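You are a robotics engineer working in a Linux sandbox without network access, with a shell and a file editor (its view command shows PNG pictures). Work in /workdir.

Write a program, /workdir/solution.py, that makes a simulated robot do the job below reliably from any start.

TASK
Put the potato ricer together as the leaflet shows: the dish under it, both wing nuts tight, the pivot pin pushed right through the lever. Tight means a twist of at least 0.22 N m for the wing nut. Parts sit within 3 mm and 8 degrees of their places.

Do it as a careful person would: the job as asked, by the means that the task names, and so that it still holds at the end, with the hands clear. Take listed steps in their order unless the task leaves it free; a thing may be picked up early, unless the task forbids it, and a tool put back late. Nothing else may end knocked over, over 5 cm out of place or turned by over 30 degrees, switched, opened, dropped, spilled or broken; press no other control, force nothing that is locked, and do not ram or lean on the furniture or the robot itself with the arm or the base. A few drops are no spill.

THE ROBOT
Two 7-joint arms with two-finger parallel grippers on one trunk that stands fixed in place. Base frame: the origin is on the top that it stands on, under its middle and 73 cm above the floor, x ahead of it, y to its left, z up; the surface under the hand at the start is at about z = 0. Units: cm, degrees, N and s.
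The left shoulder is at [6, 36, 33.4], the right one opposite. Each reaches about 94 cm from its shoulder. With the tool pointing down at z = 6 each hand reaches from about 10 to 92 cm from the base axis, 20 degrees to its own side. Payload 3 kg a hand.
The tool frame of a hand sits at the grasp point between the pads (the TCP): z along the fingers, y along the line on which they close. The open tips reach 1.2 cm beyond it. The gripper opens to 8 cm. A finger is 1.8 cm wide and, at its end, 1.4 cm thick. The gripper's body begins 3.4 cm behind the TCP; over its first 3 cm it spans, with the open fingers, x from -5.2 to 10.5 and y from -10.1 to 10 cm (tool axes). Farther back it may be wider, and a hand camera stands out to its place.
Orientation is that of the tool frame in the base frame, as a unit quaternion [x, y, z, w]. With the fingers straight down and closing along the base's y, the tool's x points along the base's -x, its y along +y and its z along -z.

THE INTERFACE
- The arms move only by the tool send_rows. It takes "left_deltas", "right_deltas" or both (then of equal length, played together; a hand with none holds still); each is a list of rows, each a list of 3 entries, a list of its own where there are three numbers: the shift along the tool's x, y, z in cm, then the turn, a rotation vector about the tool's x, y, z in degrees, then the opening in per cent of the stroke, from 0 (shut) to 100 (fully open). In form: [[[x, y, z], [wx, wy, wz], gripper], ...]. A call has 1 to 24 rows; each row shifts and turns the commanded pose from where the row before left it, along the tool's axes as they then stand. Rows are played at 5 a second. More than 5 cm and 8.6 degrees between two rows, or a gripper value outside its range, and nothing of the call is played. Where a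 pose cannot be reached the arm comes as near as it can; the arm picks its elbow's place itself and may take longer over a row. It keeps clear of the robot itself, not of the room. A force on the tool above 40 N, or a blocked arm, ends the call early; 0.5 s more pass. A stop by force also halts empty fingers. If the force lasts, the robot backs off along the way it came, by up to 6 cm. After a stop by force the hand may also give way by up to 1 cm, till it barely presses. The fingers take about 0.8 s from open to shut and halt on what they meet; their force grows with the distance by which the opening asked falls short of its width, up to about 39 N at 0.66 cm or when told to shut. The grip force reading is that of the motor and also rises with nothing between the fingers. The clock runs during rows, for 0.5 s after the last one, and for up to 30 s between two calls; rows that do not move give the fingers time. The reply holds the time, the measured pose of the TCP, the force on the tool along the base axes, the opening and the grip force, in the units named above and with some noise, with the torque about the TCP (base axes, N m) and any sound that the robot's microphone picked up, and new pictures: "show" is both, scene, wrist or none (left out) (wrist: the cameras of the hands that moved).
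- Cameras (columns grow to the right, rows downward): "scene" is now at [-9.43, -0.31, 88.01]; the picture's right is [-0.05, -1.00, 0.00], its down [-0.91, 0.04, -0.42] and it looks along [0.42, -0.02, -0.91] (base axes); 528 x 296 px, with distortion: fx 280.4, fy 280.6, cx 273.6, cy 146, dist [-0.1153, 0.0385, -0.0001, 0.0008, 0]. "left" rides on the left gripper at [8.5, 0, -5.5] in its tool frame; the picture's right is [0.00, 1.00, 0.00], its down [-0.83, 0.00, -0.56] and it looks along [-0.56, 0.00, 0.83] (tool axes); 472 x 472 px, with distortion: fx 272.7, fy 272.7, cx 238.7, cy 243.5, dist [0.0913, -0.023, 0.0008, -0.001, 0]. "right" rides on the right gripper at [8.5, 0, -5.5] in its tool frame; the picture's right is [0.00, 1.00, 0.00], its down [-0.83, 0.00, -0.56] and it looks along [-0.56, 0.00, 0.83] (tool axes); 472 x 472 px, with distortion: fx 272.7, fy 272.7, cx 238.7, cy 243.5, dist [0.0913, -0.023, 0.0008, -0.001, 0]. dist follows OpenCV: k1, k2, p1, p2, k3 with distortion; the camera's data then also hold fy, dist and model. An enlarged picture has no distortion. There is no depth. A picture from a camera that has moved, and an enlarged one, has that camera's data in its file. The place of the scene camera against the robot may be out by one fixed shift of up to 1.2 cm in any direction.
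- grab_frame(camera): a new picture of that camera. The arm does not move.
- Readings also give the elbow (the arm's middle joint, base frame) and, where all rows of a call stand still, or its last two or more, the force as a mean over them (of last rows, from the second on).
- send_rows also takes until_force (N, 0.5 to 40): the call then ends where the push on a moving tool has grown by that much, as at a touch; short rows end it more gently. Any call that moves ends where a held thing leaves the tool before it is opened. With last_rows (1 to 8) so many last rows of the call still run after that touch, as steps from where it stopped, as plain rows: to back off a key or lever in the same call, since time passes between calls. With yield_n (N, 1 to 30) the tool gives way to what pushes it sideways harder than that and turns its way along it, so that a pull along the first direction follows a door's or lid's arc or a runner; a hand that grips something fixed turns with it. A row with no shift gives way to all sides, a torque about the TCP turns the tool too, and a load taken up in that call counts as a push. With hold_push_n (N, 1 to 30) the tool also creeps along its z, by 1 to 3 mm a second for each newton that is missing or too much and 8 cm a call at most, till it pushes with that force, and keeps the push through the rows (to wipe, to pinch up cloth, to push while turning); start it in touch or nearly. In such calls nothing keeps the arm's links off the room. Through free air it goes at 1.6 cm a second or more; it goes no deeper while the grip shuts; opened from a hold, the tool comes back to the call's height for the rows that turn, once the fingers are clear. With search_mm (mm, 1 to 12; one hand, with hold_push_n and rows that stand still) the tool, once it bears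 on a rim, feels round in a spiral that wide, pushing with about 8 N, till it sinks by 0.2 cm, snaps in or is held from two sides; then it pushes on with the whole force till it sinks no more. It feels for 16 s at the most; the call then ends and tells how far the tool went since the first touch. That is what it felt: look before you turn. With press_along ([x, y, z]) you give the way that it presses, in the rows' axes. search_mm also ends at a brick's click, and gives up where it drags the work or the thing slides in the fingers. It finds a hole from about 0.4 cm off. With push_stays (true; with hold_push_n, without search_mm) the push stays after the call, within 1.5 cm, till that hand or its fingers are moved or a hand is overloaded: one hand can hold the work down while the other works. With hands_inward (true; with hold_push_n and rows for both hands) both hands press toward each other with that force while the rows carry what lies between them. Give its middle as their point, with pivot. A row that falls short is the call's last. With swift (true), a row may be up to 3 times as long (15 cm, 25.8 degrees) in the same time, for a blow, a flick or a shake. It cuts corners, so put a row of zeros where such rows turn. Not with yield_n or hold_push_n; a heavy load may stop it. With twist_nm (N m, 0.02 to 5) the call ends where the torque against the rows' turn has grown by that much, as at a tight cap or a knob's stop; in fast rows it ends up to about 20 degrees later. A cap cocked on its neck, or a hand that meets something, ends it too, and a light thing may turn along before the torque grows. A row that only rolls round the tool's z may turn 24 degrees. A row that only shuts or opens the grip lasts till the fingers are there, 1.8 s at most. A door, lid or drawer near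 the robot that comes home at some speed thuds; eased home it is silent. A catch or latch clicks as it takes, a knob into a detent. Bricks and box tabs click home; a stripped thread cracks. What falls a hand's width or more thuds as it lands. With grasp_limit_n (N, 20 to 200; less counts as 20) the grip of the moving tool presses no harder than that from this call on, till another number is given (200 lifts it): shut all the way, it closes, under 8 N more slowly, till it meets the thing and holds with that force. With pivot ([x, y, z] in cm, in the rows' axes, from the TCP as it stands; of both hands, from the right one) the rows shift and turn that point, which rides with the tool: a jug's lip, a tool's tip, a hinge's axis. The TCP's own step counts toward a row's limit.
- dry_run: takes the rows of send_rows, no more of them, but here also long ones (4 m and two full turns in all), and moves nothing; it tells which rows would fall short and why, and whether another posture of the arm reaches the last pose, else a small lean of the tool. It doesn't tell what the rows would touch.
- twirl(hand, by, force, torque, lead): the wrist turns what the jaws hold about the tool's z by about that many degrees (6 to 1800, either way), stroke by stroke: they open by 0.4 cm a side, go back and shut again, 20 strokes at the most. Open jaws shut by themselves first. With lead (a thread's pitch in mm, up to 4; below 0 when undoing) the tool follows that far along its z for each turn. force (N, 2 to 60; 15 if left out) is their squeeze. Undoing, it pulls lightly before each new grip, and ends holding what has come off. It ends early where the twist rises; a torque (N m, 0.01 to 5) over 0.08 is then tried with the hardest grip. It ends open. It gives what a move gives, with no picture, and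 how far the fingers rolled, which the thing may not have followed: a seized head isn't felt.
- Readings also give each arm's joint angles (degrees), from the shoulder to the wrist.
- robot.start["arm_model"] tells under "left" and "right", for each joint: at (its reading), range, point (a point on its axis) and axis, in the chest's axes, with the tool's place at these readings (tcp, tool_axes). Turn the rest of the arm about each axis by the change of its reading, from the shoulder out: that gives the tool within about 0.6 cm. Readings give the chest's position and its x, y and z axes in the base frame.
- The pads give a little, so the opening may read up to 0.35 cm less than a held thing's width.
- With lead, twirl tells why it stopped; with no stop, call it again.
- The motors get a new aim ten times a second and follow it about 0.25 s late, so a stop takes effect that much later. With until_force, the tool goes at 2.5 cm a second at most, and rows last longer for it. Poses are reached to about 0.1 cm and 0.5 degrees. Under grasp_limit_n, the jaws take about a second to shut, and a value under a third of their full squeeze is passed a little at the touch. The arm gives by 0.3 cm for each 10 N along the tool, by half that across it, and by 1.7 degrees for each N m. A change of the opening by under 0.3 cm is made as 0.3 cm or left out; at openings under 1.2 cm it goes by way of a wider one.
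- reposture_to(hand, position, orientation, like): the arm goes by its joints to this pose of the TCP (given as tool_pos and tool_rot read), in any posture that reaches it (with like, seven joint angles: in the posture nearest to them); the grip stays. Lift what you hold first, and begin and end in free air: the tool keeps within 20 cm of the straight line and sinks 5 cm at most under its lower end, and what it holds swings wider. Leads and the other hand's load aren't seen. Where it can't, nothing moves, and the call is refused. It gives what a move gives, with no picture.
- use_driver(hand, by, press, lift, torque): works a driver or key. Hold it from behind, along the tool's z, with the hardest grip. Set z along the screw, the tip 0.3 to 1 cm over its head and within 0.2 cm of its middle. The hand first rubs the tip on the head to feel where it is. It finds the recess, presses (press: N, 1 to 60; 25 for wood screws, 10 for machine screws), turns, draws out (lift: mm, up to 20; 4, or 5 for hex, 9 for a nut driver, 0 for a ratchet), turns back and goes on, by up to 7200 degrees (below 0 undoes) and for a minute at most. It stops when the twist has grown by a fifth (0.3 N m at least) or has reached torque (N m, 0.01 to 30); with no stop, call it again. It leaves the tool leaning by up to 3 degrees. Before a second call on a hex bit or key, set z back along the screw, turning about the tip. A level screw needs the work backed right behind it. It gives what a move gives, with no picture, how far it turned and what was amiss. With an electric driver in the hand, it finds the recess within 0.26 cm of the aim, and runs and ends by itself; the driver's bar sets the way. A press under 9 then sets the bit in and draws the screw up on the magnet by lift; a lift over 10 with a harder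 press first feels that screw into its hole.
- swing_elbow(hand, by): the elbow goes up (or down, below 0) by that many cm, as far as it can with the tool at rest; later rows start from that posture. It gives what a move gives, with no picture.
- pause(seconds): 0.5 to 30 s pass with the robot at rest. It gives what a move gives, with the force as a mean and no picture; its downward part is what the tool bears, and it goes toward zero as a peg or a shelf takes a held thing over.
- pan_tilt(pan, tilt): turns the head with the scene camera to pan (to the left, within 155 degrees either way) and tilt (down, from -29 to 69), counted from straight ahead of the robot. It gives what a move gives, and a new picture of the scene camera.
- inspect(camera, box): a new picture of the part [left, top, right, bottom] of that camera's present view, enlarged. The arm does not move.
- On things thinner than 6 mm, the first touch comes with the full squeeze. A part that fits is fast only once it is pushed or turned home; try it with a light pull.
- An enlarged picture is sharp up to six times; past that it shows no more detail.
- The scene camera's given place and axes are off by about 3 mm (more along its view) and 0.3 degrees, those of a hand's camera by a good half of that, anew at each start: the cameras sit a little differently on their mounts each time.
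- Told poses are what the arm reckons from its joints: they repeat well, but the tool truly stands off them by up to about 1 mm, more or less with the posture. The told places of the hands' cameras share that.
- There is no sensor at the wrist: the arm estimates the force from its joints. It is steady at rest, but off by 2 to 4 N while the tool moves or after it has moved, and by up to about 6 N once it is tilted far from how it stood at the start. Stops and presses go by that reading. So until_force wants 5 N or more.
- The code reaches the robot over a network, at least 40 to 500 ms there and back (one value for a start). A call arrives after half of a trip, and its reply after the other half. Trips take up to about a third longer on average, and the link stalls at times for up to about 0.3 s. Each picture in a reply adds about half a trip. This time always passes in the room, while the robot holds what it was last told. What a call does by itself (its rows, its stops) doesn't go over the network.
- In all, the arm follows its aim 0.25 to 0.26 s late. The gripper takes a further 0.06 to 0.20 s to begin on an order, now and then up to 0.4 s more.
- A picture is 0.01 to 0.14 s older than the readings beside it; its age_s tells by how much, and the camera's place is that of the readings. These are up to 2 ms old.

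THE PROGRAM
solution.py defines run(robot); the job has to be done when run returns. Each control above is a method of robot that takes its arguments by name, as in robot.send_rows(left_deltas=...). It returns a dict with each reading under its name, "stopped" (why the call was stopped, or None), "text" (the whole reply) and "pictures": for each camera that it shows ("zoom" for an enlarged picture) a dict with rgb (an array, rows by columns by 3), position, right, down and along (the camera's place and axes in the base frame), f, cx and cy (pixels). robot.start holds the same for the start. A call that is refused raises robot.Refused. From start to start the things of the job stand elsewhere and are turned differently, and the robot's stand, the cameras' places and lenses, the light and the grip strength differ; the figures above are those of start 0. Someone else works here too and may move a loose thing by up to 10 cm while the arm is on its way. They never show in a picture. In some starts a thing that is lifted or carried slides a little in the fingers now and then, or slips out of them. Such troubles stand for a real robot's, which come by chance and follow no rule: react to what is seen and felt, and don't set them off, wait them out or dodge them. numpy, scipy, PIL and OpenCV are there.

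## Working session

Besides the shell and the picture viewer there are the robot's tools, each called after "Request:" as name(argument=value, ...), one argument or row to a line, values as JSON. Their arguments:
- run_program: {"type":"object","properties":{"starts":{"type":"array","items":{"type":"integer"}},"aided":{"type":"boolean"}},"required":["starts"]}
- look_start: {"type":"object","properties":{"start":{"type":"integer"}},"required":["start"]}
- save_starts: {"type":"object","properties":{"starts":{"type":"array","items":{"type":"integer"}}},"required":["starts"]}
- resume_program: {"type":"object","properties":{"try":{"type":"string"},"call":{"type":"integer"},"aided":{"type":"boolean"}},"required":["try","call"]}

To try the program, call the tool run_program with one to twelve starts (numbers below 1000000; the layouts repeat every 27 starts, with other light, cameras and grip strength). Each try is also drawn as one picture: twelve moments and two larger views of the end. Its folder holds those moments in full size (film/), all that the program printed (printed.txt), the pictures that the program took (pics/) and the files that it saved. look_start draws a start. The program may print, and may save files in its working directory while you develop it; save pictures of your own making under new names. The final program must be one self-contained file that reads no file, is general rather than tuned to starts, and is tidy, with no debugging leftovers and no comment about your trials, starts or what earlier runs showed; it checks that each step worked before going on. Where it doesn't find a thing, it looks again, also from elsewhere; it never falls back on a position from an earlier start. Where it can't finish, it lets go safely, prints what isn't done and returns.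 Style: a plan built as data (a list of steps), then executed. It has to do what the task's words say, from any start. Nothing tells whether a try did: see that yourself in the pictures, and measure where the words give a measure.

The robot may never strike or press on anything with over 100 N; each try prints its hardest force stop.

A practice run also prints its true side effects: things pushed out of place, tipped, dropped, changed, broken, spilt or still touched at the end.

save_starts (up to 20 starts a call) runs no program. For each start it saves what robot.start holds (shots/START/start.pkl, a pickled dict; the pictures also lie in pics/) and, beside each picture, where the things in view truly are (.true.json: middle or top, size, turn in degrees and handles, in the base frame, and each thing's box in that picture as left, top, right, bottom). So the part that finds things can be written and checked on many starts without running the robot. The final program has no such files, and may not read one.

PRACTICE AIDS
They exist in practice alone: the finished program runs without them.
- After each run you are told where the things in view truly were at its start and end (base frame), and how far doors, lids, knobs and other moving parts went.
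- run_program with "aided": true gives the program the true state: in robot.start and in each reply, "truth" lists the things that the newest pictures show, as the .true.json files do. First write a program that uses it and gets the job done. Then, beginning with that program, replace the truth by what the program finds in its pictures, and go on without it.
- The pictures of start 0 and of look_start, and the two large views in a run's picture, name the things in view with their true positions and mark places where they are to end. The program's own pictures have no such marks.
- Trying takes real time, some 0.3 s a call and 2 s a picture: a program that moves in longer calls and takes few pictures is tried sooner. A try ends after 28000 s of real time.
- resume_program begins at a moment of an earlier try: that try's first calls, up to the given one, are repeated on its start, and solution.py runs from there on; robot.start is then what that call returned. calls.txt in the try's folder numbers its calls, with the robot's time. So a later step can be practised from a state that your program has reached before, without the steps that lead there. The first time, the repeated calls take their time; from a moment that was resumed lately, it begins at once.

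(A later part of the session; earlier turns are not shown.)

```bash
cd /workdir; cat dev/src/g_robot.py dev/src/h_eyes.py
```

```text
# ---------------------------------------------------------------- the robot

class Body:
    """The link to the robot, with its latest readings."""

    def __init__(self, robot, room):
        self.robot, self.room = robot, room
        self.readings = {}
        self.note(robot.start)
        self.lenses = dict(robot.start["pictures"])

    def note(self, reply):
        self.readings.update(reply)
        self.room.joints = {side: np.array(self.readings[side + "_joint angles"]) for side in SIDES}

    def call(self, control, **arguments):
        try:
            reply = getattr(self.robot, control)(**arguments)
        except self.robot.Refused as refusal:
            raise Trouble(f"{control} was refused: {refusal}") from refusal
        self.note(reply)
        return reply

    def zoom(self, camera, pixels):
        """An enlarged picture of the part of a camera's view that holds these pixels."""
        size = np.array(self.lenses[camera]["rgb"].shape[1::-1])
        low, high = pixels.min(0).clip(0, size), pixels.max(0).clip(0, size)
        span = size * np.clip(((high - low) / size).max(), 1 / 6, 1)
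        corner = np.clip((low + high - span) / 2, 0, size - span)
        box = np.r_[corner, corner + span].round().astype(int).tolist()
        return self.call("inspect", camera=camera, box=box)["pictures"]["zoom"]


class Arm:
    """One arm with its gripper and camera."""

    def __init__(self, body, side):
        self.body, self.room, self.side = body, body.room, side
        self.opening = FULL_OPENING
        self.mount = MOUNT
        self.held = self.hold = self.grasp = self.task = None
        self.way_out = 0.0

    def reading(self, name):
        return self.body.readings[f"{self.side}_{name}"]

    @property
    def pose(self):
        return frame(self.reading("tool_pos"), Rotation.from_quat(self.reading("tool_rot")).as_matrix())

    @property
    def joints(self):
        return self.room.joints[self.side]

    @property
    def width(self):
        return self.reading("gripper_width")

    def row(self, step=np.zeros(6)):
        return [step[:3].tolist(), step[3:].tolist(), 100 * min(1.0, self.opening / FULL_OPENING)]

    def rows(self, start, end, stride):
        size, angle = apart(start, end)
        count = max(1, int(np.ceil(max(size / stride, angle / 8))))
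        poses = [between(start, end, index / count) for index in range(count + 1)]
        return [self.row(untwist(inverse(first) @ second)) for first, second in zip(poses, poses[1:])]

    def send(self, rows, **options):
        """Play rows; tells whether they were stopped."""
        for first in range(0, len(rows), 24):
            if self.call("send_rows", **{self.side + "_deltas": rows[first:first + 24]}, **options):
                return True
        return False

    def call(self, control, **arguments):
        """Use a control that moves the arm, minding what it holds; tells whether the move was stopped."""
        stopped, thing = self.body.call(control, **arguments)["stopped"], self.held
        if thing:
            thing.pose = self.pose @ self.hold
            if self.width < max(0.15, 0.3 * self.grasp.width) or "left the tool" in (stopped or ""):
                self.held, self.task, thing.lost = None, None, True
                raise Slip(f"the {thing.name} slipped out of the {self.side} hand")
        return bool(stopped)

    def attempt(self, *goals, stride=4.0, **options):
        """Go through goals in straight lines; tells whether the tool got there unhindered."""
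        poses = [self.pose, *goals]
        stopped = self.send([row for leg in zip(poses, poses[1:]) for row in self.rows(*leg, stride)], **options)
        size, angle = apart(self.pose, goals[-1])
        return not stopped and size < 0.8 and angle < 3

    def move(self, *goals, **options):
        if not self.attempt(*goals, **options):
            raise Trouble(f"the {self.side} hand was held up")

    def grip(self, opening, **options):
        self.opening = opening
        self.send([self.row()], **options)

    def roll(self, angle, stride, lead=0.0, **options):
        """Turn about the tool's z, advancing by lead for each full turn; tells whether that was stopped."""
        count = max(1, int(np.ceil(abs(angle) / stride)))
        return self.send([self.row(np.array([0, 0, lead / 360, 0, 0, 1]) * angle / count)] * count, **options)

    def swing(self, joints):
        """Go to a posture through free air."""
        self.withdraw()
        if np.abs(joints - self.joints).max() < 1:
            return
        load = carry(self.hold, self.held.model.cloud[::8]) if self.held else np.zeros((0, 3))
        space = Space(self.room, self.side, [self.held], other_rests=False)
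        for posture in space.route(self.joints, joints, load):
            pose = tool_pose(self.side, posture)
            stopped = self.call("reposture_to", hand=self.side, position=pose[:3, 3].tolist(), like=posture.tolist(),
                                orientation=Rotation.from_matrix(pose[:3, :3]).as_quat().tolist())
            if stopped or apart(self.pose, pose)[0] > 1.5:
                raise Trouble(f"the {self.side} arm was held up")

    def enter(self, way, opening):
        """Go along a way from above, all but its last pose."""
        self.task = way.poses[-1]
        self.swing(way.posture)
        self.way_out, self.opening = way.poses[0][2, 3], opening
        self.move(*way.poses[:-1])

    def withdraw(self):
        """Go straight up to where the hand came down from."""
        rise, self.way_out = self.way_out - self.pose[2, 3], 0.0
        if rise > 0.5:
            self.attempt(shift(z=min(rise, 1.5)) @ self.pose, shift(z=rise) @ self.pose, stride=3)

    def rest(self):
        if np.abs(self.joints - REST).max() > 8:
            self.swing(REST)

    def view(self):
        """The whole view of the hand's camera, without a new picture."""
        pose = self.pose @ self.mount
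        hand = [block(*box, pose=self.pose) for box in np.add(finger_boxes(self.width) + HAND_BOXES[:1], (-0.1, 0.1))]
        return View(self.body.lenses[self.side], pose, self.room.screens(pose[:3, 3]), hand + FIXTURES.shapes)

    def look(self, points, border=0.0):
        """A picture by the hand's camera, enlarged to these points and a border round them."""
        wide = self.view()
        around = np.vstack([points + border * way for way in (X, -X, Y, -Y)])
        return View(self.body.zoom(self.side, wide.project(around)), wide.pose, wide.balls, wide.hand)

    def calibrate(self):
        """Find how the camera sits on the hand, from where it shows the pads."""
        self.grip(3.0)
        pads = Model([block((-0.9, 0.9), sorted((side * (self.width / 2 + inner), side * (self.width / 2 + outer))),
                            (-0.6, 0.92), "black")
                      for side in (-1, 1) for inner, outer in ((0.02, 0.95), (0.95, 1.42))])
        thing = Thing("pads", self.pose, pads)
        view = self.look(thing.cloud(), 0.7)
        view.hand = ()
        score, pose = fit(view, thing, [], (0.7, 0.7, 0.7, 0), np.array([1, 1, 1, 1e-3, 1e-3, 1e-3]))
        self.mount = inverse(pose) @ self.pose @ self.mount
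        print("mount", self.side, (self.mount - MOUNT)[:3, 3], round(score, 2))  # DEBUG


# ---------------------------------------------------------------- looking

KIT = ["dish", "bridge", "cradle", "lever", "pin", "sieve", "barrel", "plunger", "spacer", "spacer", "nut", "nut"]
TABLE = ((-8, -85), (90, 85))
LOOKOUTS = [(16, 58), (42, 48), (14, 0), (42, 0), (42, -48), (16, -58)]
LOOKOUT_HEIGHT = 42.0
HEAD_TILT = 64
LEAST_FROM_AFAR = {"leaflet": 0.25, "pin": 0.12, "nut": 0.14}
CLEAR_MATCH = 0.5
FAIR_MATCH = 0.3
POOR_MATCH = 0.2
IN_HAND = np.array([0.4, 0.4, 0.12, 1.2, 1.2, 5])
ON_STAND = np.array([0.4, 0.4, 0.1, 0.2, 0.2, 1.5])
PERCHED = np.array([0.6, 0.6, 0.6, 6, 6, 6])


class Eyes:
    """Keeps the places of the things up to date."""

    def __init__(self, body, arms):
        self.body, self.room, self.arms = body, body.room, arms
        self.mistaken = []

    def mosaic(self, camera, wide, low, high):
        """A plan view of a rectangle of the table, put together from enlarged pictures."""
        pixels = wide.project(grid(*zip(low, high), [0]))
        first, last = pixels.min(0).clip(0, wide.size), pixels.max(0).clip(0, wide.size)
        span = wide.size * wide.focus[0] / (480 + 4.2 * wide.eye[2])
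        counts = np.ceil((last - first) / span / 0.95).clip(1).astype(int)
        corners = grid(*(np.linspace(*each) for each in zip(first, last - span, counts)))
        tiles = [View(self.body.zoom(camera, np.array([corner, corner + span])), wide.pose, wide.balls, wide.hand)
                 for corner in corners]
        return plan_view(tiles, low, high, 9)

    def overview(self):
        """The table as the head's camera sees it."""
        for arm in self.arms.values():
            arm.rest()
        picture = self.body.lenses["scene"] = self.body.call("pan_tilt", pan=0, tilt=HEAD_TILT)["pictures"]["scene"]
        wide = View(picture, balls=self.room.screens(np.array(picture["position"])), hand=FIXTURES.shapes)
        return self.mosaic("scene", wide, *TABLE)

    def lookout(self, x, y):
        """The table round a spot as a hand's camera sees it from high up: a list of one view, or of none."""
        target, options = np.array([x, y, 0]), []
        middle = target + (np.clip(32 - x, -14, 16), 0, LOOKOUT_HEIGHT)
        for side in (side for side in SIDES if not self.arms[side].held):
            space = Space(self.room, side)
            for eye, yaw in itertools.product(middle + grid((-5, 5), (-10, 0, 10), [0]), range(0, 360, 30)):
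                along = unit(target - eye)
                right = unit(np.cross(along, rotation(Z, yaw) @ X))
                camera = frame(eye, np.array([right, np.cross(along, right), along]).T)
                options.append(space.follow([camera @ inverse(MOUNT)], FULL_OPENING))
        way = cheapest(options)
        if way is None:
            return []
        arm = self.arms[way.side]
        self.arms[other(arm.side)].rest()
        arm.swing(way.posture)
        if arm.opening < FULL_OPENING:
            arm.grip(FULL_OPENING)
        return [self.mosaic(arm.side, arm.view(), (x - 25, y - 30), (x + 25, y + 30))]

    def recognise(self, views, name, known, ways, near, spread):
        """Where the views show a part that is more likely within some spread of a spot; or None."""
        def likelihood(pose):
            errors = sum(name == each and length(pose[:2, 3] - spot) < 2 for each, spot in self.mistaken)
            return 0.6 ** errors / (1 + max(0, length(pose[:2, 3] - near) / spread - 1) ** 2)

        score, pose = identify(views, name, known, ways, likelihood)
        return pose if score > LEAST_FROM_AFAR.get(name, 0.17) else None

    def add(self, views, name, near, spread):
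        pose = self.recognise(views, name, self.room.present(), attitudes(name)[:1], near, spread)
        if pose is not None:
            self.room.things.append(Thing(name, pose))
        return pose is not None

    def survey(self):
        """Find the leaflet, the kit and the free places on the table."""
        self.room.things = []
        views = [self.overview()]
        if not (self.add(views, "stand", (30, 0), 100) and self.add(views, "leaflet", self.room.stand.pose[:2, 3], 50)):
            raise Trouble("the stand or the leaflet was not found")
        stand, missing = self.room.stand, KIT
        spots = sorted(LOOKOUTS, key=lambda spot: length(spot - stand.pose[:2, 3]))
        for group in (spots[:4], spots[4:]):
            views += [view for spot in sorted(group, key=LOOKOUTS.index) for view in self.lookout(*spot)]
            stand.pose = confirm(views, stand, self.room.present(stand)).pose
            missing = [name for name in missing if not self.add(views, name, stand.pose[:2, 3], 50)]
            if not missing:
                self.room.clutter, self.room.unusable = chart(views, self.room.things)
                return
        raise Trouble("not found: " + ", ".join(missing))

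    def seek(self, thing):
        """Find a part that is not where it was thought to be; others near it may have moved as well."""
        near, views = thing.pose[:2, 3], []
        spots = [near] + sorted(LOOKOUTS, key=lambda spot: length(spot - near))
        for group in (spots[:1], spots[1:2], spots[2:4], spots[4:]):
            views += [view for spot in group for view in self.lookout(*spot)]
            for each in self.room.loose():
                if each is not thing and not each.lost and not self.is_held(each) and views:
                    self.review(views, each)
            known = self.room.present(thing, *self.room.fitted() * (thing.name == "stand"))
            pose = self.recognise(views, thing.name, known, attitudes(thing.name), near, 30)
            if pose is not None:
                self.room.put(thing, pose)
                return
        raise Trouble(f"the {thing.name} was not found")

    def is_held(self, thing):
        return any(arm.held is thing for arm in self.arms.values())

    def review(self, views, thing):
        """Follow a part that has been pushed, if its place is in plain view and empty."""
        known = self.room.present(thing)
        if max(view.shows(thing.cloud(), known).mean() for view in views) > 0.9 and confirm(views, thing, known).score < 0.1:
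            pose = self.recognise(views, thing.name, known, attitudes(thing.name), thing.pose[:2, 3], 10)
            if pose is not None:
                self.room.put(thing, pose)

    def locate(self, arm, thing):
        """Find a part exactly, from close above where it was thought to be; tells whether it is there."""
        view, others = arm.look(thing.cloud(), 2.5), self.room.present(thing)
        if thing.cloud()[:, 2].min() > 1:
            match = fit(view, thing, others, (0.7, 0.7, 0.7, 0), PERCHED)
        else:
            match = fit_resting(view, thing, others, 1.5, 10)
            if match.score < CLEAR_MATCH:
                middle = carry(thing.pose, thing.model.middle)
                starts = turned_starts(thing.name, middle, attitudes(thing.name)) if thing.name in ("nut", "pin") else [
                    Thing(thing.name, frame(middle) @ turn(Z, yaw) @ frame(-middle) @ thing.pose) for yaw in (-25, 25)]
                match = best([match] + [fit_resting(view, each, others, 1.5, 19) for each in starts])
        if match.score < FAIR_MATCH:
            print("not located", thing.name, round(match.score, 2))  # DEBUG
            self.mistaken.append((thing.name, thing.pose[:2, 3]))
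            return False
        self.room.put(thing, match.pose)
        note("located", thing, match.score)  # DEBUG
        return True

    def gauge_hold(self, arm):
        """Measure how the held part sits in the fingers; tells whether that is much as it was thought."""
        thing, jaws, before = arm.held, arm.pose @ turn(X, 90), arm.hold
        inside = inverse(jaws) @ thing.pose
        view, model, others = arm.look(thing.cloud(), 1.2), thing.model.moved(inside), self.room.present(thing)
        match = fit(view, Thing(thing.name, jaws, model), others, (0.7, 0.7, 0.2, 6), IN_HAND)
        if match.score < CLEAR_MATCH:
            slid = best(fit(view, Thing(thing.name, jaws @ turn(Z, roll), model), others, (1.4, 1.4, 0.2, 6),
                            IN_HAND * (3, 3, 1, 1, 1, 1)) for roll in range(-48, 49, 12))
            match = slid if slid.score > 1.2 * match.score + 0.08 else match
        print("hold", thing.name, untwist(inverse(jaws) @ match.pose), round(match.score, 2))  # DEBUG
        if match.score > 0.1:
            thing.pose = match.pose @ inside
            arm.hold = inverse(arm.pose) @ thing.pose
        note("held", thing, match.score)  # DEBUG
        return np.less(apart(inverse(before), inverse(arm.hold)), (0.5, 4)).all()

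    def gauge_stand(self, arm, guide, seat):
        """Correct the place of the stand, and of all that is on it, by a guide that has its seat on it."""
        stand = self.room.stand
        thing = Thing(guide, stand.pose @ seat)
        view = arm.look(thing.cloud(), 1.5)
        others = [each for each in self.room.present(stand) if each.name != guide]
        match = fit(view, thing, others, (0.7, 0.7, 0, 2 * bool(thing.model.symmetry)), ON_STAND)
        if match.score < FAIR_MATCH:
            moved = fit(view, thing, others, (2, 2, 0, 8 * bool(thing.model.symmetry)), ON_STAND * (4, 4, 1, 1, 1, 4))
            match = moved if moved.score > FAIR_MATCH else match
        print("guide", guide, untwist(inverse(thing.pose) @ match.pose), round(match.score, 2))  # DEBUG
        if match.score < POOR_MATCH:
            self.seek(stand)
            raise Trouble("the stand was not seen where it was thought to be")
        self.room.put(stand, level(match.pose) @ inverse(level(thing.pose)) @ stand.pose)
        note("stand", stand, match.score)  # DEBUG

    def gauge_nut(self, arm, nut):
        """Measure where a wing nut sits on its stud, and how it is turned."""
        view, doubt = arm.look(nut.cloud(), 1.2), np.array([0.3, 0.3, 0.5, 0.5, 0.5, 20])
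        starts = [Thing("nut", nut.pose @ turn(Z, yaw)) for yaw in range(0, 180, 30)]
        match = best(fit(view, each, [], (0.5, 0.5, 0.9, 16), doubt) for each in starts)
        print("nut", untwist(inverse(nut.pose) @ match.pose), match.pose[2, 3].round(2), round(match.score, 2))  # DEBUG
        if match.score < FAIR_MATCH:
            self.seek(self.room.stand)
            raise Trouble("the wing nut was not seen on its stud")
        nut.pose = shift(z=match.pose[2, 3]) @ level(match.pose)
        note("nut", nut, match.score)  # DEBUG

    def check_seat(self, arm, thing, tilt, rise=0.0, least=POOR_MATCH):
        """Make sure that a part that was let go sits where it should, and not somewhere up to rise above that."""
        view, others = arm.look(np.vstack([thing.cloud(), thing.cloud() + rise * Z]), 1), self.room.present(thing)
        seated = fit(view, thing, others, (0.4, 0.4, 0.4, 0), np.array([0.3, 0.3, 0.3, tilt, tilt, 2]))
        match = seated
        if seated.score < CLEAR_MATCH:
            starts = [Thing(thing.name, shift(z=height) @ thing.pose) for height in spaced(0, rise + 1, 1.5)]
            perched = best(fit(view, each, others, (1, 1, 0.8, 0), PERCHED) for each in starts)
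            match = perched if perched.score > 1.3 * seated.score + 0.1 else seated
        offset = (match.pose - thing.pose)[:3, 3]
        print("seat", thing.name, untwist(inverse(thing.pose) @ match.pose), round(seated.score, 2), round(match.score, 2))  # DEBUG
        note("seated", thing, match.score)  # DEBUG
        if match.score < least or length(offset) > 0.5 or tilt_of(match.pose) > 2 + tilt * 1.5:
            thing.pose, thing.lost = match.pose, match.score < least
            raise Trouble(f"the {thing.name} does not sit in its place")
```

```bash
cd /workdir; cat dev/src/i_hands.py
```

```text
# ---------------------------------------------------------------- carrying

Grasp = namedtuple("Grasp", "cost pose width opening")
Goal = namedtuple("Goal", "poses hover")
Carry = namedtuple("Carry", "cost grasp way")
TOUCH = 7.0
TIP_GAP = 0.1
PITCHES = (0, -15, 15, -30, 30, -45, 45, -60, 60)
NOWHERE = np.zeros((0, 3))


def off_table(pose, opening):
    """A tool pose, raised as far as the fingertips need."""
    return shift(z=max(0, TIP_GAP - tip_height(pose, opening))) @ pose


@functools.lru_cache(None)
def grasps(name):
    """The ways to hold a part, the handiest first."""
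    model, found = MODELS[name], []
    for cost, yaw, point, lean, width, opening in GRIPS[name]:
        flips = (0,) if model.symmetry != 1 and not any(point[:2]) else (0, 180)
        for flip, pitch in itertools.product(flips, PITCHES):
            pose = turn(Z, yaw) @ frame(point) @ turn(X, lean) @ DOWN @ turn(Z, flip) @ turn(Y, pitch)
            pose = off_table(pose, opening) if abs(lean) < 45 else pose
            if box_gap(HAND_BOXES, carry(inverse(pose), model.cloud)).min() > 0.25:
                found.append(Grasp(cost + 2 * (pitch / 15) ** 2, pose, width, opening))
    return sorted(found, key=lambda grasp: grasp.cost)


def stances(thing, grasp):
    """The tool poses in which a part can be gripped from above as it lies, each with the part's pose in the hand."""
    found = []
    flips = [np.eye(4)] + [flip for name, flip in FLIPS.items() if name == thing.name]
    for pose in (each for flip in flips for each in thing.alike(thing.pose @ flip)):
        exact = pose @ grasp.pose
        if exact[2, 2] < -0.4 and abs(exact[2, 1]) < 0.42:
            end = off_table(exact, grasp.opening)
            passing = (shift(z=rise) @ end for rise in (0, 1, 2, 3))
            if end[2, 3] < exact[2, 3] + 0.8 and (tilt_of(pose) < 20 or all(
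                    box_gap(finger_boxes(grasp.opening), carry(inverse(each), thing.cloud())).min() > 0.1
                    for each in passing)):
                found.append((end, inverse(end) @ pose))
    return found


def reach_penalty(points, near=36.0, far=68.0):
    """By how much points on the table lie out of the easy reach of both arms."""
    radii = [length((points - SHOULDER * MIRROR[side])[..., :2]) for side in SIDES]
    return sum(np.clip(near - radius, 0, None) + np.clip(radius - far, 0, None) for radius in radii)


class Hands:
    """Picks parts up and puts them down."""

    def __init__(self, room, arms, eyes):
        self.room, self.arms, self.eyes = room, arms, eyes

    def holder(self):
        return next((arm for arm in self.arms.values() if arm.held), None)

    def plan(self, thing, goal, skip=()):
        """The arm, grasp and way down that serve best to take a part and bring it to its goal, if any; or None."""
        spaces = {side: Space(self.room, side, [thing, *skip]) for side in SIDES}
        plan = Carry(np.inf, None, None)
        for grasp, side in itertools.product(grasps(thing.name), SIDES):
            if grasp.cost + 2 >= plan.cost:
                break
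            ends = [end for end, _ in stances(thing, grasp)]
            hover = 5.5 + max([0] + [thing.cloud()[:, 2].max() - end[2, 3] for end in ends])
            there = spaces[side].from_above(ends, hover, grasp.opening)
            if there and grasp.cost + there.cost < plan.cost:
                back = there._replace(cost=0) if goal is None else spaces[side].from_above(
                    [pose @ grasp.pose for pose in goal.poses], goal.hover, grasp.opening)
                if back and grasp.cost + there.cost + back.cost < plan.cost:
                    plan = Carry(grasp.cost + there.cost + back.cost, grasp, there)
        print("plan", thing.name, plan.way and plan.way.side, round(plan.cost, 1), plan.grasp and plan.grasp.cost)  # DEBUG
        return plan if plan.way else None

    def start_on(self, way, opening):
        """Bring a hand to hover over the end of a way, with the other one out of its way: the arm."""
        self.arms[other(way.side)].rest()
        self.arms[way.side].enter(way, opening)
        return self.arms[way.side]

    def reach(self, paths, opening, skip):
        """Bring a hand to the start of the best of some paths, each a cost and tool poses: the arm and those poses."""
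        spaces = [Space(self.room, side, skip) for side in SIDES]
        ways = [(cost, space.follow(poses, opening)) for space in spaces for cost, poses in paths]
        way = cheapest(way._replace(cost=way.cost + cost) for cost, way in ways if way)
        if way is None:
            raise Trouble(f"no hand reaches the {skip[0].name}")
        arm = self.start_on(way._replace(poses=way.poses[:2]), opening)
        arm.task = way.poses[-1]
        return arm, way.poses

    def aim(self, thing, goal):
        """Bring a hand right over a part: the arm, its grasp and its stance; None if there is no way."""
        for _ in range(6):
            if thing.lost:
                self.eyes.seek(thing)
            plan = self.plan(thing, goal)
            if plan is None:
                return None
            grasp, (*_, above, planned) = plan.grasp, plan.way.poses
            arm = self.start_on(plan.way, grasp.opening)
            thing.lost = not self.eyes.locate(arm, thing)
            for end, hold in [] if thing.lost else stances(thing, grasp):
                poses = [shift(z=above[2, 3] - planned[2, 3]) @ end, end]
                if np.less(apart(planned, end), (2.5, 9)).all() and Space(self.room, arm.side, [thing]).follow(
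                        poses, grasp.opening):
                    arm.move(poses[0])
                    return arm, grasp, (end, hold)
        raise Trouble(f"found no way to take the {thing.name}")

    def close_on(self, arm, thing, grasp, end):
        arm.task = end
        if not arm.attempt(end, stride=0.5, until_force=10) and arm.pose[2, 3] > end[2, 3] + 0.25:
            raise Trouble(f"the fingers met something on the way to the {thing.name}")
        arm.grasp = grasp
        arm.grip(0)
        print("grip", thing.name, arm.width, arm.reading("finger_force"))  # DEBUG
        if abs(arm.width - grasp.width) > min(0.6, 0.6 * grasp.width):
            arm.grip(grasp.opening)
            raise Trouble(f"the fingers did not close properly on the {thing.name}")

    def take(self, thing, goal):
        """Pick a part up so that it can be brought to its goal: the arm that holds it, or None if none can."""
        aimed = self.aim(thing, goal)
        if aimed is None:
            return None
        arm, grasp, (end, hold) = aimed
        self.close_on(arm, thing, grasp, end)
        arm.held, arm.hold = thing, hold
        arm.withdraw()
        self.eyes.gauge_hold(arm)
        return arm

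    def bring(self, arm, goal):
        """Bring the held part to hover over its goal; tells whether there is a way."""
        for _ in range(3):
            way = Space(self.room, arm.side, [arm.held]).from_above(
                [pose @ inverse(arm.hold) for pose in goal.poses], goal.hover, arm.grasp.opening)
            if way is None:
                return False
            self.start_on(way, 0)
            if self.eyes.gauge_hold(arm):
                return True
        raise Trouble(f"the {arm.held.name} does not stay still in the fingers")

    def insert(self, arm, end, way, feel):
        """Push the held part gently along a way till the tool is at its end, feeling round for the hole where it is
        stopped, if asked to; tells how far it stayed short."""
        def short():
            return (end - arm.pose)[:3, 3] @ way

        for _ in range(8):
            before = short()
            arm.attempt(frame(-way * before) @ end, frame(way * 0.25) @ end, stride=0.3, until_force=TOUCH)
            print("lower", arm.held.name, round(short(), 2), (arm.pose - end)[:3, 3], arm.reading("wrist_force"), mark())  # DEBUG
            if short() > 0.3 and feel:
                arm.send([arm.row()] * 2, hold_push_n=TOUCH, search_mm=3, press_along=(way @ arm.pose[:3, :3]).tolist())
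                print("felt", arm.held.name, round(short(), 2), (arm.pose - end)[:3, 3], arm.reading("wrist_force"), mark())  # DEBUG
                end = frame(way * short()) @ arm.pose
            if short() < 0.3 or short() > before - 0.3 or feel:
                break
        return short()

    def lower(self, arm, seat, entry, feel=False):
        """Lower the held part to its seat, gently from the height of entry over it on; tells how far it stayed short."""
        end = arm.held.nearest(seat, arm.held.pose) @ inverse(arm.hold)
        arm.move(shift(z=entry + 0.5) @ end, stride=1)
        return self.insert(arm, end, -Z, feel)

    def let_go(self, arm, thing, pose):
        arm.held = None
        self.room.put(thing, thing.nearest(pose, thing.pose))
        arm.grip(arm.grasp.opening)
        arm.move(shift(z=4) @ arm.pose if abs(arm.pose[2, 1]) < 0.5 else arm.pose @ shift(z=-4), stride=1)

    def free_places(self, thing, keep_clear):
        """Upright poses on the table where a part is out of the way and in easy reach, the best first."""
        taken = np.vstack([self.room.unusable, keep_clear, FIXTURES.cloud]
                          + [each.cloud() for each in self.room.present(thing)])
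        tree = cKDTree(taken[:, :2])
        spots = grid(np.arange(8.0, 62, 2), np.arange(-50.0, 51, 2), [0])
        spots = spots[(self.room.wall_gap(spots) > 8 + thing.model.radius) & (tree.query(spots[:, :2])[0] > 3)]
        turns = range(0, 360 // thing.model.symmetry, 45) if thing.model.symmetry else [0]
        poses = [flat(x, y, yaw_of(thing.pose) + yaw) for x, y, _ in spots for yaw in turns]
        gaps = np.array([tree.query(carry(pose, thing.model.cloud[::5])[:, :2])[0].min() for pose in poses])
        places = np.array(poses)[:, :3, 3]
        costs = (reach_penalty(places) + 2 * np.clip(6 - gaps, 0, None) + length(places - thing.pose[:3, 3]) / 30
                 + np.clip(22 - length(places - self.room.stand.pose[:3, 3]), 0, None) / 2)
        chosen = []
        for index in np.argsort(costs):
            if gaps[index] > 2.5 and all(max(np.divide(apart(poses[index], each), (6, 60))) > 1 for each in chosen):
                chosen.append(poses[index])
                if len(chosen) == 8:
                    break
        return chosen

    def uncover(self, thing, keep_clear):
        """Move the neighbours that keep the hands from a part."""
        if thing.lost:
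            self.eyes.seek(thing)
        near = sorted((each for each in self.room.loose() if each is not thing and not each.lost),
                      key=lambda each: length(each.pose[:3, 3] - thing.pose[:3, 3]))[:4]
        sets = (group for count in range(3) for group in itertools.combinations(near, count))
        for group in sets:
            if self.plan(thing, None, group) and all(self.plan(each, None) for each in group):
                for each in group:
                    self.put_aside(each, np.vstack([keep_clear, carry(level(thing.pose), circle(10, 0, 2)[:, :3])]))
                return
        raise Trouble(f"no hand can get at the {thing.name}")

    def put_aside(self, thing, keep_clear=NOWHERE):
        """Stand a part on a free spot of the table."""
        if not self.holder():
            self.uncover(thing, keep_clear)
        for place in self.free_places(thing, keep_clear):
            goal = Goal(thing.alike(place), 4.0)
            arm = self.holder() or self.take(thing, goal)
            if arm and self.bring(arm, goal):
                if self.lower(arm, place, 0.5) < 0.5:
                    self.let_go(arm, thing, place)
                    print("aside", thing.name, place[:2, 3])  # DEBUG
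                    return
                arm.withdraw()
        raise Trouble(f"found no place to put the {thing.name} down")

    def fetch(self, thing, goal):
        """Bring a part to hover over its goal, by way of the table if it takes another grasp: the arm that holds it."""
        for _ in range(3):
            arm = self.holder() or self.take(thing, goal)
            if arm and self.bring(arm, goal):
                return arm
            self.put_aside(thing)
        raise Trouble(f"found no way to bring the {thing.name} to its place")
```

```bash
cd /workdir; cat dev/src/j_job.py; cat dev/rec.py; cat dev/build.sh
```

```text
# ---------------------------------------------------------------- the steps

Site = namedtuple("Site", "cost post path in_way")
HOVER = 3.5
THREAD_PITCH = 0.125
NUT_SEAT = SHOULDER_HEIGHT + 1
TURNING_HEIGHT = NUT_SEAT + 1.7
TIGHT = 0.45
PIN_SEAT = PIVOT @ shift(1.17, 0, -1)
PINNED_WIDTH = 4.82
TRIES = 8


def trail(pose, post, goal):
    """The poses that the stand goes through when it is drawn by one post, trailing on its far edge."""
    lead, tail, poses = carry(pose, post * X), carry(pose, -np.sign(post) * 9.5 * X), [pose]
    for point in np.linspace(lead, goal, 2 + int(length(goal - lead) / 2))[1:]:
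        heading = unit(point - tail)
        tail = point - heading * (POST + 9.5)
        along = heading * np.sign(post)
        poses.append(flat(*(point - heading * POST)[:2], np.degrees(np.arctan2(along[1], along[0]))))
    return poses


def footprint(path, border=0.0):
    plate = grid(np.linspace(-1, 1, 16) * (9.5 + border), np.linspace(-1, 1, 10) * (5.75 + border), [0])
    return np.vstack([carry(pose, plate) for pose in path])


class Job:
    """The steps of the assembly."""

    def __init__(self, robot):
        self.room = Room()
        self.body = Body(robot, self.room)
        self.arms = {side: Arm(self.body, side) for side in SIDES}
        self.eyes = Eyes(self.body, self.arms)
        self.hands = Hands(self.room, self.arms, self.eyes)

    def get_ready(self):
        """Take the hands up and out of the way, and check their cameras."""
        self.body.call("pan_tilt", pan=0, tilt=HEAD_TILT)
        for side, arm in self.arms.items():
            out = (arm.pose[:3, 3] - SHOULDER * MIRROR[side]) * (1, 1, 0)
            raised = shift(z=40 - arm.pose[2, 3]) @ arm.pose
            arm.attempt(raised, frame(unit(out) * min(0, 45 - length(out))) @ raised)
        for arm in sorted(self.arms.values(), key=lambda each: abs(each.pose[1, 3])):
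            arm.rest()
            arm.calibrate()

    def survey(self):
        self.eyes.survey()

    def sites(self):
        """The places to which the stand could be drawn, the best first."""
        stand, found = self.room.stand, []
        fixed = cKDTree(np.vstack([self.room.clutter, FIXTURES.cloud, self.room.leaflet.cloud()])[:, :2])
        margin = min(3, fixed.query(footprint([stand.pose])[:, :2])[0].min() - 0.3)
        for post, bend, distance in itertools.product((-POST, POST), range(-40, 41, 10), range(0, 40, 2)):
            goal = carry(stand.pose, post * X + np.sign(post) * distance * rotation(Z, bend) @ X)
            path = trail(stand.pose, post, goal) if distance else [stand.pose]
            swept = cKDTree(footprint(path)[:, :2])
            if fixed.query(swept.data)[0].min() > margin:
                in_way = [each for each in self.room.loose()
                          if distance and swept.query(each.cloud()[:, :2])[0].min() < 1.6]
                x = path[-1][0, 3]
                cost = (reach_penalty(carry(path[-1], np.outer((-POST, POST), X))).sum() + 4 * len(in_way)
                        + 1.5 * max(0, 25 - x, x - 31) + abs(bend) / 20 + distance / 20)
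                found.append(Site(cost, post, path, in_way))
        return sorted(found, key=lambda site: site.cost)

    def place_stand(self):
        """Draw the stand to where both hands can work on it, clearing its way first."""
        stand = self.room.stand
        for _ in range(12):
            site, holder = self.sites()[0], self.hands.holder()
            print("site", round(site.cost, 1), site.path[-1][:2, 3], round(yaw_of(site.path[-1])), [each.name for each in site.in_way])  # DEBUG
            in_way = [holder.held] if holder else [each for each in self.room.loose() if each.lost] + site.in_way
            if in_way:
                first = min(in_way, key=lambda each: length(each.pose[:2, 3] - site.path[-1][:2, 3]))
                self.hands.put_aside(first, footprint(site.path, 2))
            elif self.draw_stand(site):
                stand.pose = stand.nearest(stand.pose, self.room.leaflet.pose)
                return
        raise Trouble("the stand could not be brought within reach")

    def draw_stand(self, site):
        """Take the stand by a stud and draw it along; tells whether it has come to its site."""
        stand, expected, paths = self.room.stand, self.room.stand.pose, []
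        for flip, pitch in itertools.product((90, 270), PITCHES[:5]):
            grip = shift(site.post, 0, STUD_HEIGHT - 0.8) @ turn(Z, flip) @ DOWN @ turn(Y, pitch)
            poses = [shift(z=7) @ stand.pose] + site.path[::3] + site.path[-1:]
            paths.append(((pitch / 10) ** 2, [pose @ grip for pose in poses]))
        arm, (_, first, *_) = self.hands.reach(paths, 3.5, [stand])
        grasp = Grasp(0, inverse(stand.pose) @ first, 0.75, 3.5)
        if self.eyes.locate(arm, stand) and apart(expected, stand.pose)[0] < 2:
            if len(site.path) == 1:
                return True
            path = [stand.pose @ inverse(expected) @ pose @ grasp.pose for pose in site.path]
            arm.move(shift(z=7) @ path[0])
            self.hands.close_on(arm, stand, grasp, path[0])
            arm.attempt(*[shift(z=0.8) @ pose for pose in path], path[-1], stride=1)
            stand.pose = level(arm.pose @ inverse(grasp.pose))
            arm.grip(grasp.opening)
            arm.withdraw()
            if self.eyes.locate(arm, stand):
                return apart(site.path[-1], stand.pose)[0] < 4
        self.eyes.seek(stand)
        return False

    def next_part(self, name, seat):
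        holder, place = self.hands.holder(), carry(self.room.stand.pose, seat[:3, 3])
        if holder and holder.held.name != name:
            self.hands.put_aside(holder.held)
        elif holder:
            return holder.held
        return min((each for each in self.room.loose() if each.name == name),
                   key=lambda each: length(each.pose[:3, 3] - place))

    def fit_part(self, name, seat, entry, guide, fall=0.0, slack=0.3, tilt=2.0):
        """Lower a part on to its seat, aiming by a guide. It first meets the others at the height of entry, is let go
        at the height of fall over its seat, and may slide on by itself if it stops within slack of that."""
        stand, thing = self.room.stand, self.next_part(name, seat)
        release = shift(z=fall) @ seat
        depth, least = entry - release[2, 3], POOR_MATCH
        arm = self.hands.fetch(thing, Goal(thing.alike(stand.pose @ release), depth + HOVER))
        try:
            for attempt in itertools.count():
                hover = arm.pose
                self.eyes.gauge_stand(arm, *guide)
                short = self.hands.lower(arm, stand.pose @ release, depth, feel=not fall and slack < 1)
                if self.eyes.gauge_hold(arm) and short < (slack if attempt else 0.3):
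                    break
                arm.move(shift(z=hover[2, 3] - arm.pose[2, 3]) @ arm.pose, stride=1)
                if attempt == 2 or not self.eyes.gauge_hold(arm):
                    raise Trouble(f"the {name} does not go down to its seat")
        except Slip:
            least = CLEAR_MATCH * 0.8
        self.hands.let_go(arm, thing, stand.pose @ seat)
        self.eyes.check_seat(arm, thing, tilt, min(slack + fall, depth), least)
        thing.fitted = True

    def tighten(self, post):
        """Turn the wing nut on a post down until it is tight."""
        nut = min(self.room.named("nut"), key=lambda each: length((each.pose - self.room.stand.pose @ post)[:2, 3]))
        grasp = grasps("nut")[0]._replace(opening=4.8)
        firsts = [flat(*nut.pose[:2, 3], yaw, TURNING_HEIGHT) @ DOWN for yaw in range(0, 360, 20)]
        paths = [(0, [shift(z=7) @ first] + [first @ turn(Z, roll) for roll in range(0, 211, 30)]) for first in firsts]
        arm, (_, first, *_) = self.hands.reach(paths, grasp.opening, [nut])
        arm.move(shift(z=4) @ first)
        self.eyes.gauge_nut(arm, nut)
        first = frame((*nut.pose[:2, 3], TURNING_HEIGHT), first[:3, :3])
        roll = yaw_of(inverse(first) @ nut.pose @ grasp.pose) % 180
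        arm.move(*[shift(z=4) @ first @ turn(Z, angle) for angle in (roll / 2, roll)])
        self.hands.close_on(arm, nut, grasp, first @ turn(Z, roll))
        self.wind(arm, first, roll)
        arm.roll(-15, 5)
        arm.grip(grasp.opening)
        arm.move(shift(z=4) @ arm.pose, stride=1)
        self.eyes.gauge_nut(arm, nut)
        if nut.pose[2, 3] > NUT_SEAT + 0.35:
            raise Trouble("the wing nut is not down on the bridge")

    def wind(self, arm, first, roll):
        """Turn the gripped wing nut half a turn at a time, from a roll beyond the first tool pose, till it is tight."""
        for count in range(24):
            stopped = arm.roll(180 - roll, 22.5, THREAD_PITCH, twist_nm=0.3)
            print("stroke", count, stopped, arm.pose[:3, 3], arm.reading("moment"), arm.reading("wrist_force"), arm.width)  # DEBUG
            roll = 180
            if stopped:
                arm.roll(-15, 5)
                if arm.roll(45, 2.5, twist_nm=TIGHT):
                    print("top up", arm.reading("moment"), arm.width, mark())  # DEBUG
                    return
                roll = (yaw_of(inverse(first) @ arm.pose) + 45) % 360 - 45
            arm.grip(arm.grasp.opening)
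            if roll > 160:
                roll -= 180
                if arm.roll(-180, 22.5, twist_nm=0.6):
                    raise Trouble("the fingers caught on something beside the wing nut")
            arm.send([arm.row(np.r_[0, 0, arm.pose[2, 3] - TURNING_HEIGHT, 0, 0, 0])])
            arm.grip(0)
            if not 0.4 < arm.width < 2.9:
                raise Trouble("the fingers lost the wing nut")
        raise Trouble("the wing nut does not get tight")

    def start_pin(self):
        """Put the pivot pin through the near cheek of the bridge and on into the lever's eye."""
        bridge, pin = self.room.named("bridge")[0], self.next_part("pin", PIN_SEAT)
        arm = self.hands.fetch(pin, Goal([bridge.pose @ PIN_SEAT @ shift(3)], HOVER))
        for _ in range(3):
            hover = arm.pose
            self.eyes.gauge_stand(arm, *BY_BRIDGE)
            end, way = bridge.pose @ PIN_SEAT @ inverse(arm.hold), -bridge.pose[:3, 0]
            start = frame(-2.9 * way) @ end
            arm.move(shift(z=2) @ start, start, stride=1)
            short = self.hands.insert(arm, end, way, True)
            if short < 1.1:
                self.hands.let_go(arm, pin, bridge.pose @ PIN_SEAT @ shift(max(0, short)))
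                self.eyes.check_seat(arm, pin, 3)
                pin.fitted = True
                return
            arm.move(frame(way * (short - 2.9)) @ arm.pose, stride=0.5)
            arm.move(hover, stride=1)
            self.eyes.gauge_hold(arm)
        raise Trouble("the pin does not go into its hole")

    def press_pin(self):
        """Squeeze the pin home between the fingers, one on its head and one behind the far cheek."""
        bridge, pin = self.room.named("bridge")[0], self.room.named("pin")[0]
        middle = 0.96 + (inverse(bridge.pose @ PIN_SEAT) @ pin.pose)[0, 3] / 4
        grips = [(pitch, PIVOT @ shift(middle, 0, 0.2) @ turn(Z, flip) @ DOWN @ turn(Y, pitch))
                 for flip in (90, 270) for pitch in PITCHES[:5]]
        paths = [((pitch / 10) ** 2, [shift(z=rise) @ bridge.pose @ grip for rise in (6, 0)]) for pitch, grip in grips]
        arm, (_, end) = self.hands.reach(paths, FULL_OPENING, [pin])
        grasp = Grasp(0, inverse(bridge.pose) @ end, PINNED_WIDTH, FULL_OPENING)
        self.eyes.gauge_stand(arm, *BY_BRIDGE)
        arm.move(shift(z=6) @ bridge.pose @ grasp.pose)
        self.hands.close_on(arm, pin, grasp, bridge.pose @ grasp.pose)
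        self.body.call("pause", seconds=1)
        short = arm.width - PINNED_WIDTH
        print("pressed", arm.width, arm.reading("wrist_force"), mark())  # DEBUG
        self.hands.let_go(arm, pin, bridge.pose @ PIN_SEAT @ shift(max(0, short)))
        if short > 0.15:
            raise Trouble("the pin is not home")
        self.eyes.check_seat(arm, pin, 3)

    def clear_hands(self):
        for arm in self.arms.values():
            arm.rest()

    def back_off(self):
        """After trouble, take the hands up from the work, and remember where they failed."""
        for arm in self.arms.values():
            if arm.task is not None:
                self.room.mishaps.append((arm.side, arm.task))
            with contextlib.suppress(Trouble):
                if arm.way_out and not arm.held:
                    arm.grip(min(FULL_OPENING, max(arm.opening, arm.width + 2)))
                arm.withdraw()

    def perform(self, step):
        """Do one step, beginning it anew after trouble."""
        for left in range(TRIES - 1, -1, -1):
            for arm in self.arms.values():
                arm.task = None
            try:
                return step.action(self, **step.arguments)
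            except Trouble as trouble:
                print(f"While trying to {step.title}: {trouble}.")
                self.back_off()
                if not left:
                    raise

    def give_up(self):
        """Put down what is held, and take the hands away."""
        with contextlib.suppress(Trouble):
            if self.hands.holder():
                self.hands.put_aside(self.hands.holder().held)
        with contextlib.suppress(Trouble):
            self.clear_hands()


# ---------------------------------------------------------------- the plan

Step = namedtuple("Step", "title action arguments")
SEATS = {name: shift(z=height) for name, height in dict(
    stand=0, posts=0, dish=1.5, cradle=7.05, sieve=7.4, barrel=7.7, plunger=7.7, bridge=SHOULDER_HEIGHT).items()}
SEATS["lever"] = SEATS["bridge"] @ PIVOT @ inverse(LEVER_EYE)
BY_BRIDGE = ("bridge", SEATS["bridge"])


def fitting(title, name, entry, guide, **more):
    return Step(title, Job.fit_part, dict(name=name, seat=SEATS[name], entry=entry, guide=(guide, SEATS[guide]), **more))


def threading(title, name, post, height, **more):
    return Step(title, Job.fit_part,
                dict(name=name, seat=shift(z=height) @ post, entry=STUD_HEIGHT, guide=("post", post), **more))


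PLAN = [
    Step("get ready", Job.get_ready, {}),
    Step("find the parts", Job.survey, {}),
    Step("set the stand within reach", Job.place_stand, {}),
    fitting("put the dish in its ring", "dish", 1.8, "stand"),
    threading("slip on the first spacer", "spacer", POSTS[0], 1.5, fall=9.3, slack=4.0),
    threading("slip on the second spacer", "spacer", POSTS[1], 1.5, fall=9.3, slack=4.0),
    fitting("slide the cradle down the posts", "cradle", STUD_HEIGHT, "posts", slack=7.5),
    fitting("put the sieve in the cradle", "sieve", 8.0, "cradle"),
    fitting("put the barrel in the sieve", "barrel", 9.3, "sieve"),
    fitting("put the plunger in the barrel", "plunger", 13.6, "barrel", slack=4.5),
    fitting("put the bridge on the posts", "bridge", 18.5, "posts", tilt=6.0),
    threading("put on the first wing nut", "nut", POSTS[0], 17.55, tilt=4.0),
    Step("tighten the first wing nut", Job.tighten, dict(post=POSTS[0])),
    threading("put on the second wing nut", "nut", POSTS[1], 17.55, tilt=4.0),
    Step("tighten the second wing nut", Job.tighten, dict(post=POSTS[1])),
    fitting("lay the lever in the bridge", "lever", 20.6, "bridge"),
    Step("put the pivot pin in", Job.start_pin, {}),
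    Step("press the pivot pin home", Job.press_pin, {}),
    Step("take the hands away", Job.clear_hands, {}),
]


def run(robot):
    job = Job(robot)
    for index, step in enumerate(PLAN):
        if checkpoint(job, index, step):  # DEBUG
            continue  # DEBUG
        try:
            job.perform(step)
        except Trouble:
            job.give_up()
            print(f"Not done: {'; '.join(each.title for each in PLAN[index:])}.")
            return
    print("The potato ricer is put together.")

# ==== DEV ONLY ====
import pickle, time as _time, traceback
_dbg=open('dbg.txt','w'); _print=print
def print(*a,**k):
    k.pop('file',None); _print(*a,file=_dbg,flush=True,**k)
    if str(a[0]).startswith(('While','Not done','The potato')): _print(*a)
np.set_printoptions(precision=2, suppress=True, linewidth=200)
NAMES={'ricer stand':'stand','mash dish':'dish','spacer tube':'spacer','ricer cradle':'cradle','ricing sieve':'sieve','ricer barrel':'barrel','ricer plunger':'plunger','ricer bridge':'bridge','ricer lever':'lever','pivot pin':'pin','wing nut':'nut','ricer leaflet':'leaflet'}
def true_pose(t):
    n=NAMES[t['name']]; c=t['centre']; P=flat(c[0],c[1],t['yaw'],t['foot_top_z'][0])
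    return P@{'bridge':shift(0,-0.35),'pin':shift(0.1),'leaflet':turn(Z,0)@shift(0,-9.65)}.get(n,np.eye(4))
class Rec:
    def __init__(s,robot):
        s.tag=''; s.r=robot; s.start={**({k:v for k,v in pickle.load(open('/workdir/runs/%s/ckpt%d.pkl'%RESUME,'rb'))['readings'].items()} if RESUME else {}),'pictures':{},**robot.start}; s.Refused=robot.Refused; s.log=[]; s.truth=[]; s.add('start',{},robot.start); s.tag=''
    def add(s,name,kw,r):
        e={k:v for k,v in r.items() if k!='pictures'}
        e['pictures']={c:{k:(cv2.imencode('.png',v)[1] if k=='rgb' else v) for k,v in p.items()} for c,p in (r.get('pictures') or {}).items()}
        s.log.append((name,kw,e,getattr(s,'tag','')))
        for t in r.get('truth') or []:
            if t['name'] not in NAMES: continue
            same=[u for u in s.truth if u['name']==t['name']]
            if t['name'] in('spacer tube','wing nut'):
                same.sort(key=lambda u:length(np.subtract(u['centre'],t['centre'])))
                if len(same)<2 and same and length(np.subtract(same[0]['centre'],t['centre']))>1: same=[]
            if same: s.truth.remove(same[0])
            s.truth.append(t)
    def __getattr__(s,name):
        def f(**kw):
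            try: r=getattr(s.r,name)(**kw)
            except s.Refused as e:
                s.log.append((name,kw,{'refused':str(e)},s.tag)); print('   #%d REFUSED'%(len(s.log)-1),name,e); raise
            s.add(name,kw,r)
            odd=[l for l in r.get('text','').split('\n') if not l.startswith(('left_','right_','chest','head pan','time','right joints','left joints','stops so far','taken','stopped in')) and l.strip() and 'of its own' not in l]
            if r.get('stopped') or odd: print('   #%d'%(len(s.log)-1),name,(r.get('stopped') or '')[:90],'|'.join(odd)[:200])
            return r
        return f
    def save(s): pickle.dump(s.log,open('log.pkl','wb'))
REC=[]
def mark(): return '#%d cpu %.0f'%(len(REC[0].log)-1,_time.process_time()) if REC else ''
def note(label,thing,score):
    ts=[t for e in (REC[0].log[-1][2],) for t in e.get('truth') or [] if NAMES.get(t['name'])==thing.name] if REC else []
    if not ts: print('  ',label,thing.name,'%.2f'%score,thing.pose[:3,3],round(yaw_of(thing.pose),1),'tilt %.1f'%tilt_of(thing.pose),mark()); return
    t=min(ts,key=lambda t:length(np.subtract(t['centre'],thing.pose[:3,3]))); P=true_pose(t); sy=thing.model.symmetry
    print('  ',label,thing.name,'%.2f'%score,'err',(thing.pose-P)[:3,3],'yaw %.1f'%((yaw_of(thing.pose)-yaw_of(P)+180/sy)%(360/sy)-180/sy) if sy else '','tilt %.1f/%s'%(tilt_of(thing.pose),t['tilt']),mark())
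RESUME=None; STOP_AT=99
def checkpoint(job,index,step):
    """saves the state before each step; with RESUME=(run, step) skips to it"""
    if index>=STOP_AT: return True
    if RESUME and index<=RESUME[1]:
        if index<RESUME[1]: return True
        S=pickle.load(open('/workdir/runs/%s/ckpt%d.pkl'%RESUME,'rb')); R=job.room
        R.things=[Thing(n,p) for n,p,_,_ in S['things']]
        for t,(_,_,f,l) in zip(R.things,S['things']): t.fitted,t.lost=f,l
        R.clutter,R.unusable,R.mishaps,job.eyes.mistaken=S['room']; job.body.lenses=S['lenses']
        for h,a in job.arms.items(): a.opening,a.mount,a.way_out=S[h]
        job.body.note({**S['readings'],**{k:v for k,v in job.body.readings.items() if k!='pictures'}})
    print('==',index,step.title,job.body.readings['time'],mark())
    if REC:
        R=job.room; S=dict(things=[(t.name,t.pose,t.fitted,t.lost) for t in R.things],room=(R.clutter,R.unusable,R.mishaps,job.eyes.mistaken),lenses=job.body.lenses,readings={k:v for k,v in job.body.readings.items() if k!='pictures'})
        for h,a in job.arms.items(): S[h]=(a.opening,a.mount,a.way_out)
        pickle.dump(S,open('ckpt%d.pkl'%index,'wb'))
work=run
def run(robot):
    rec=Rec(robot); REC[:]=[rec]
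    try: work(rec)
    except Exception: print(traceback.format_exc()); _print(traceback.format_exc()[-300:])
    rec.save()
def sync(rec,room):
    room.things=[Thing(NAMES[t['name']],true_pose(t)) for t in rec.truth]
cd /workdir; cat dev/src/*.py "$@" > solution.py; python3 -m py_compile solution.py && wc -l solution.py
```

```bash
cd /workdir; sleep 150; tail -n 6 tmp/plansim.txt; bash dev/build.sh dev/rec.py
```

```text
25 cpu 53 sim 557 site 14.7 [30.24  0.01] -81 ['plunger', 'bridge', 'lever'] levL5 levL11 briR6 briR37/2 pluR4 pluR9 disL25/2 spaL15/8 spaL24/8 craL14 sieL17 barL9/2 pluL6 briL17/2 nutL19/8 nutL11/2 levR22 pinL10/2
26 cpu 59 sim 553 site 6.9 [26.39  0.33] -93 ['dish'] disR6/2 disR12/2 disL11 spaR14/2 spaR22/2 craNinf craR12/8 craL17/8 craR15 sieR18 barR9/2 pluL13/2 briL39/2 nutR13/2 nutR13/2 levR28/18 pinR29/2

real	12m9.035s
user	23m44.123s
sys	0m0.273s
2099 solution.py
```

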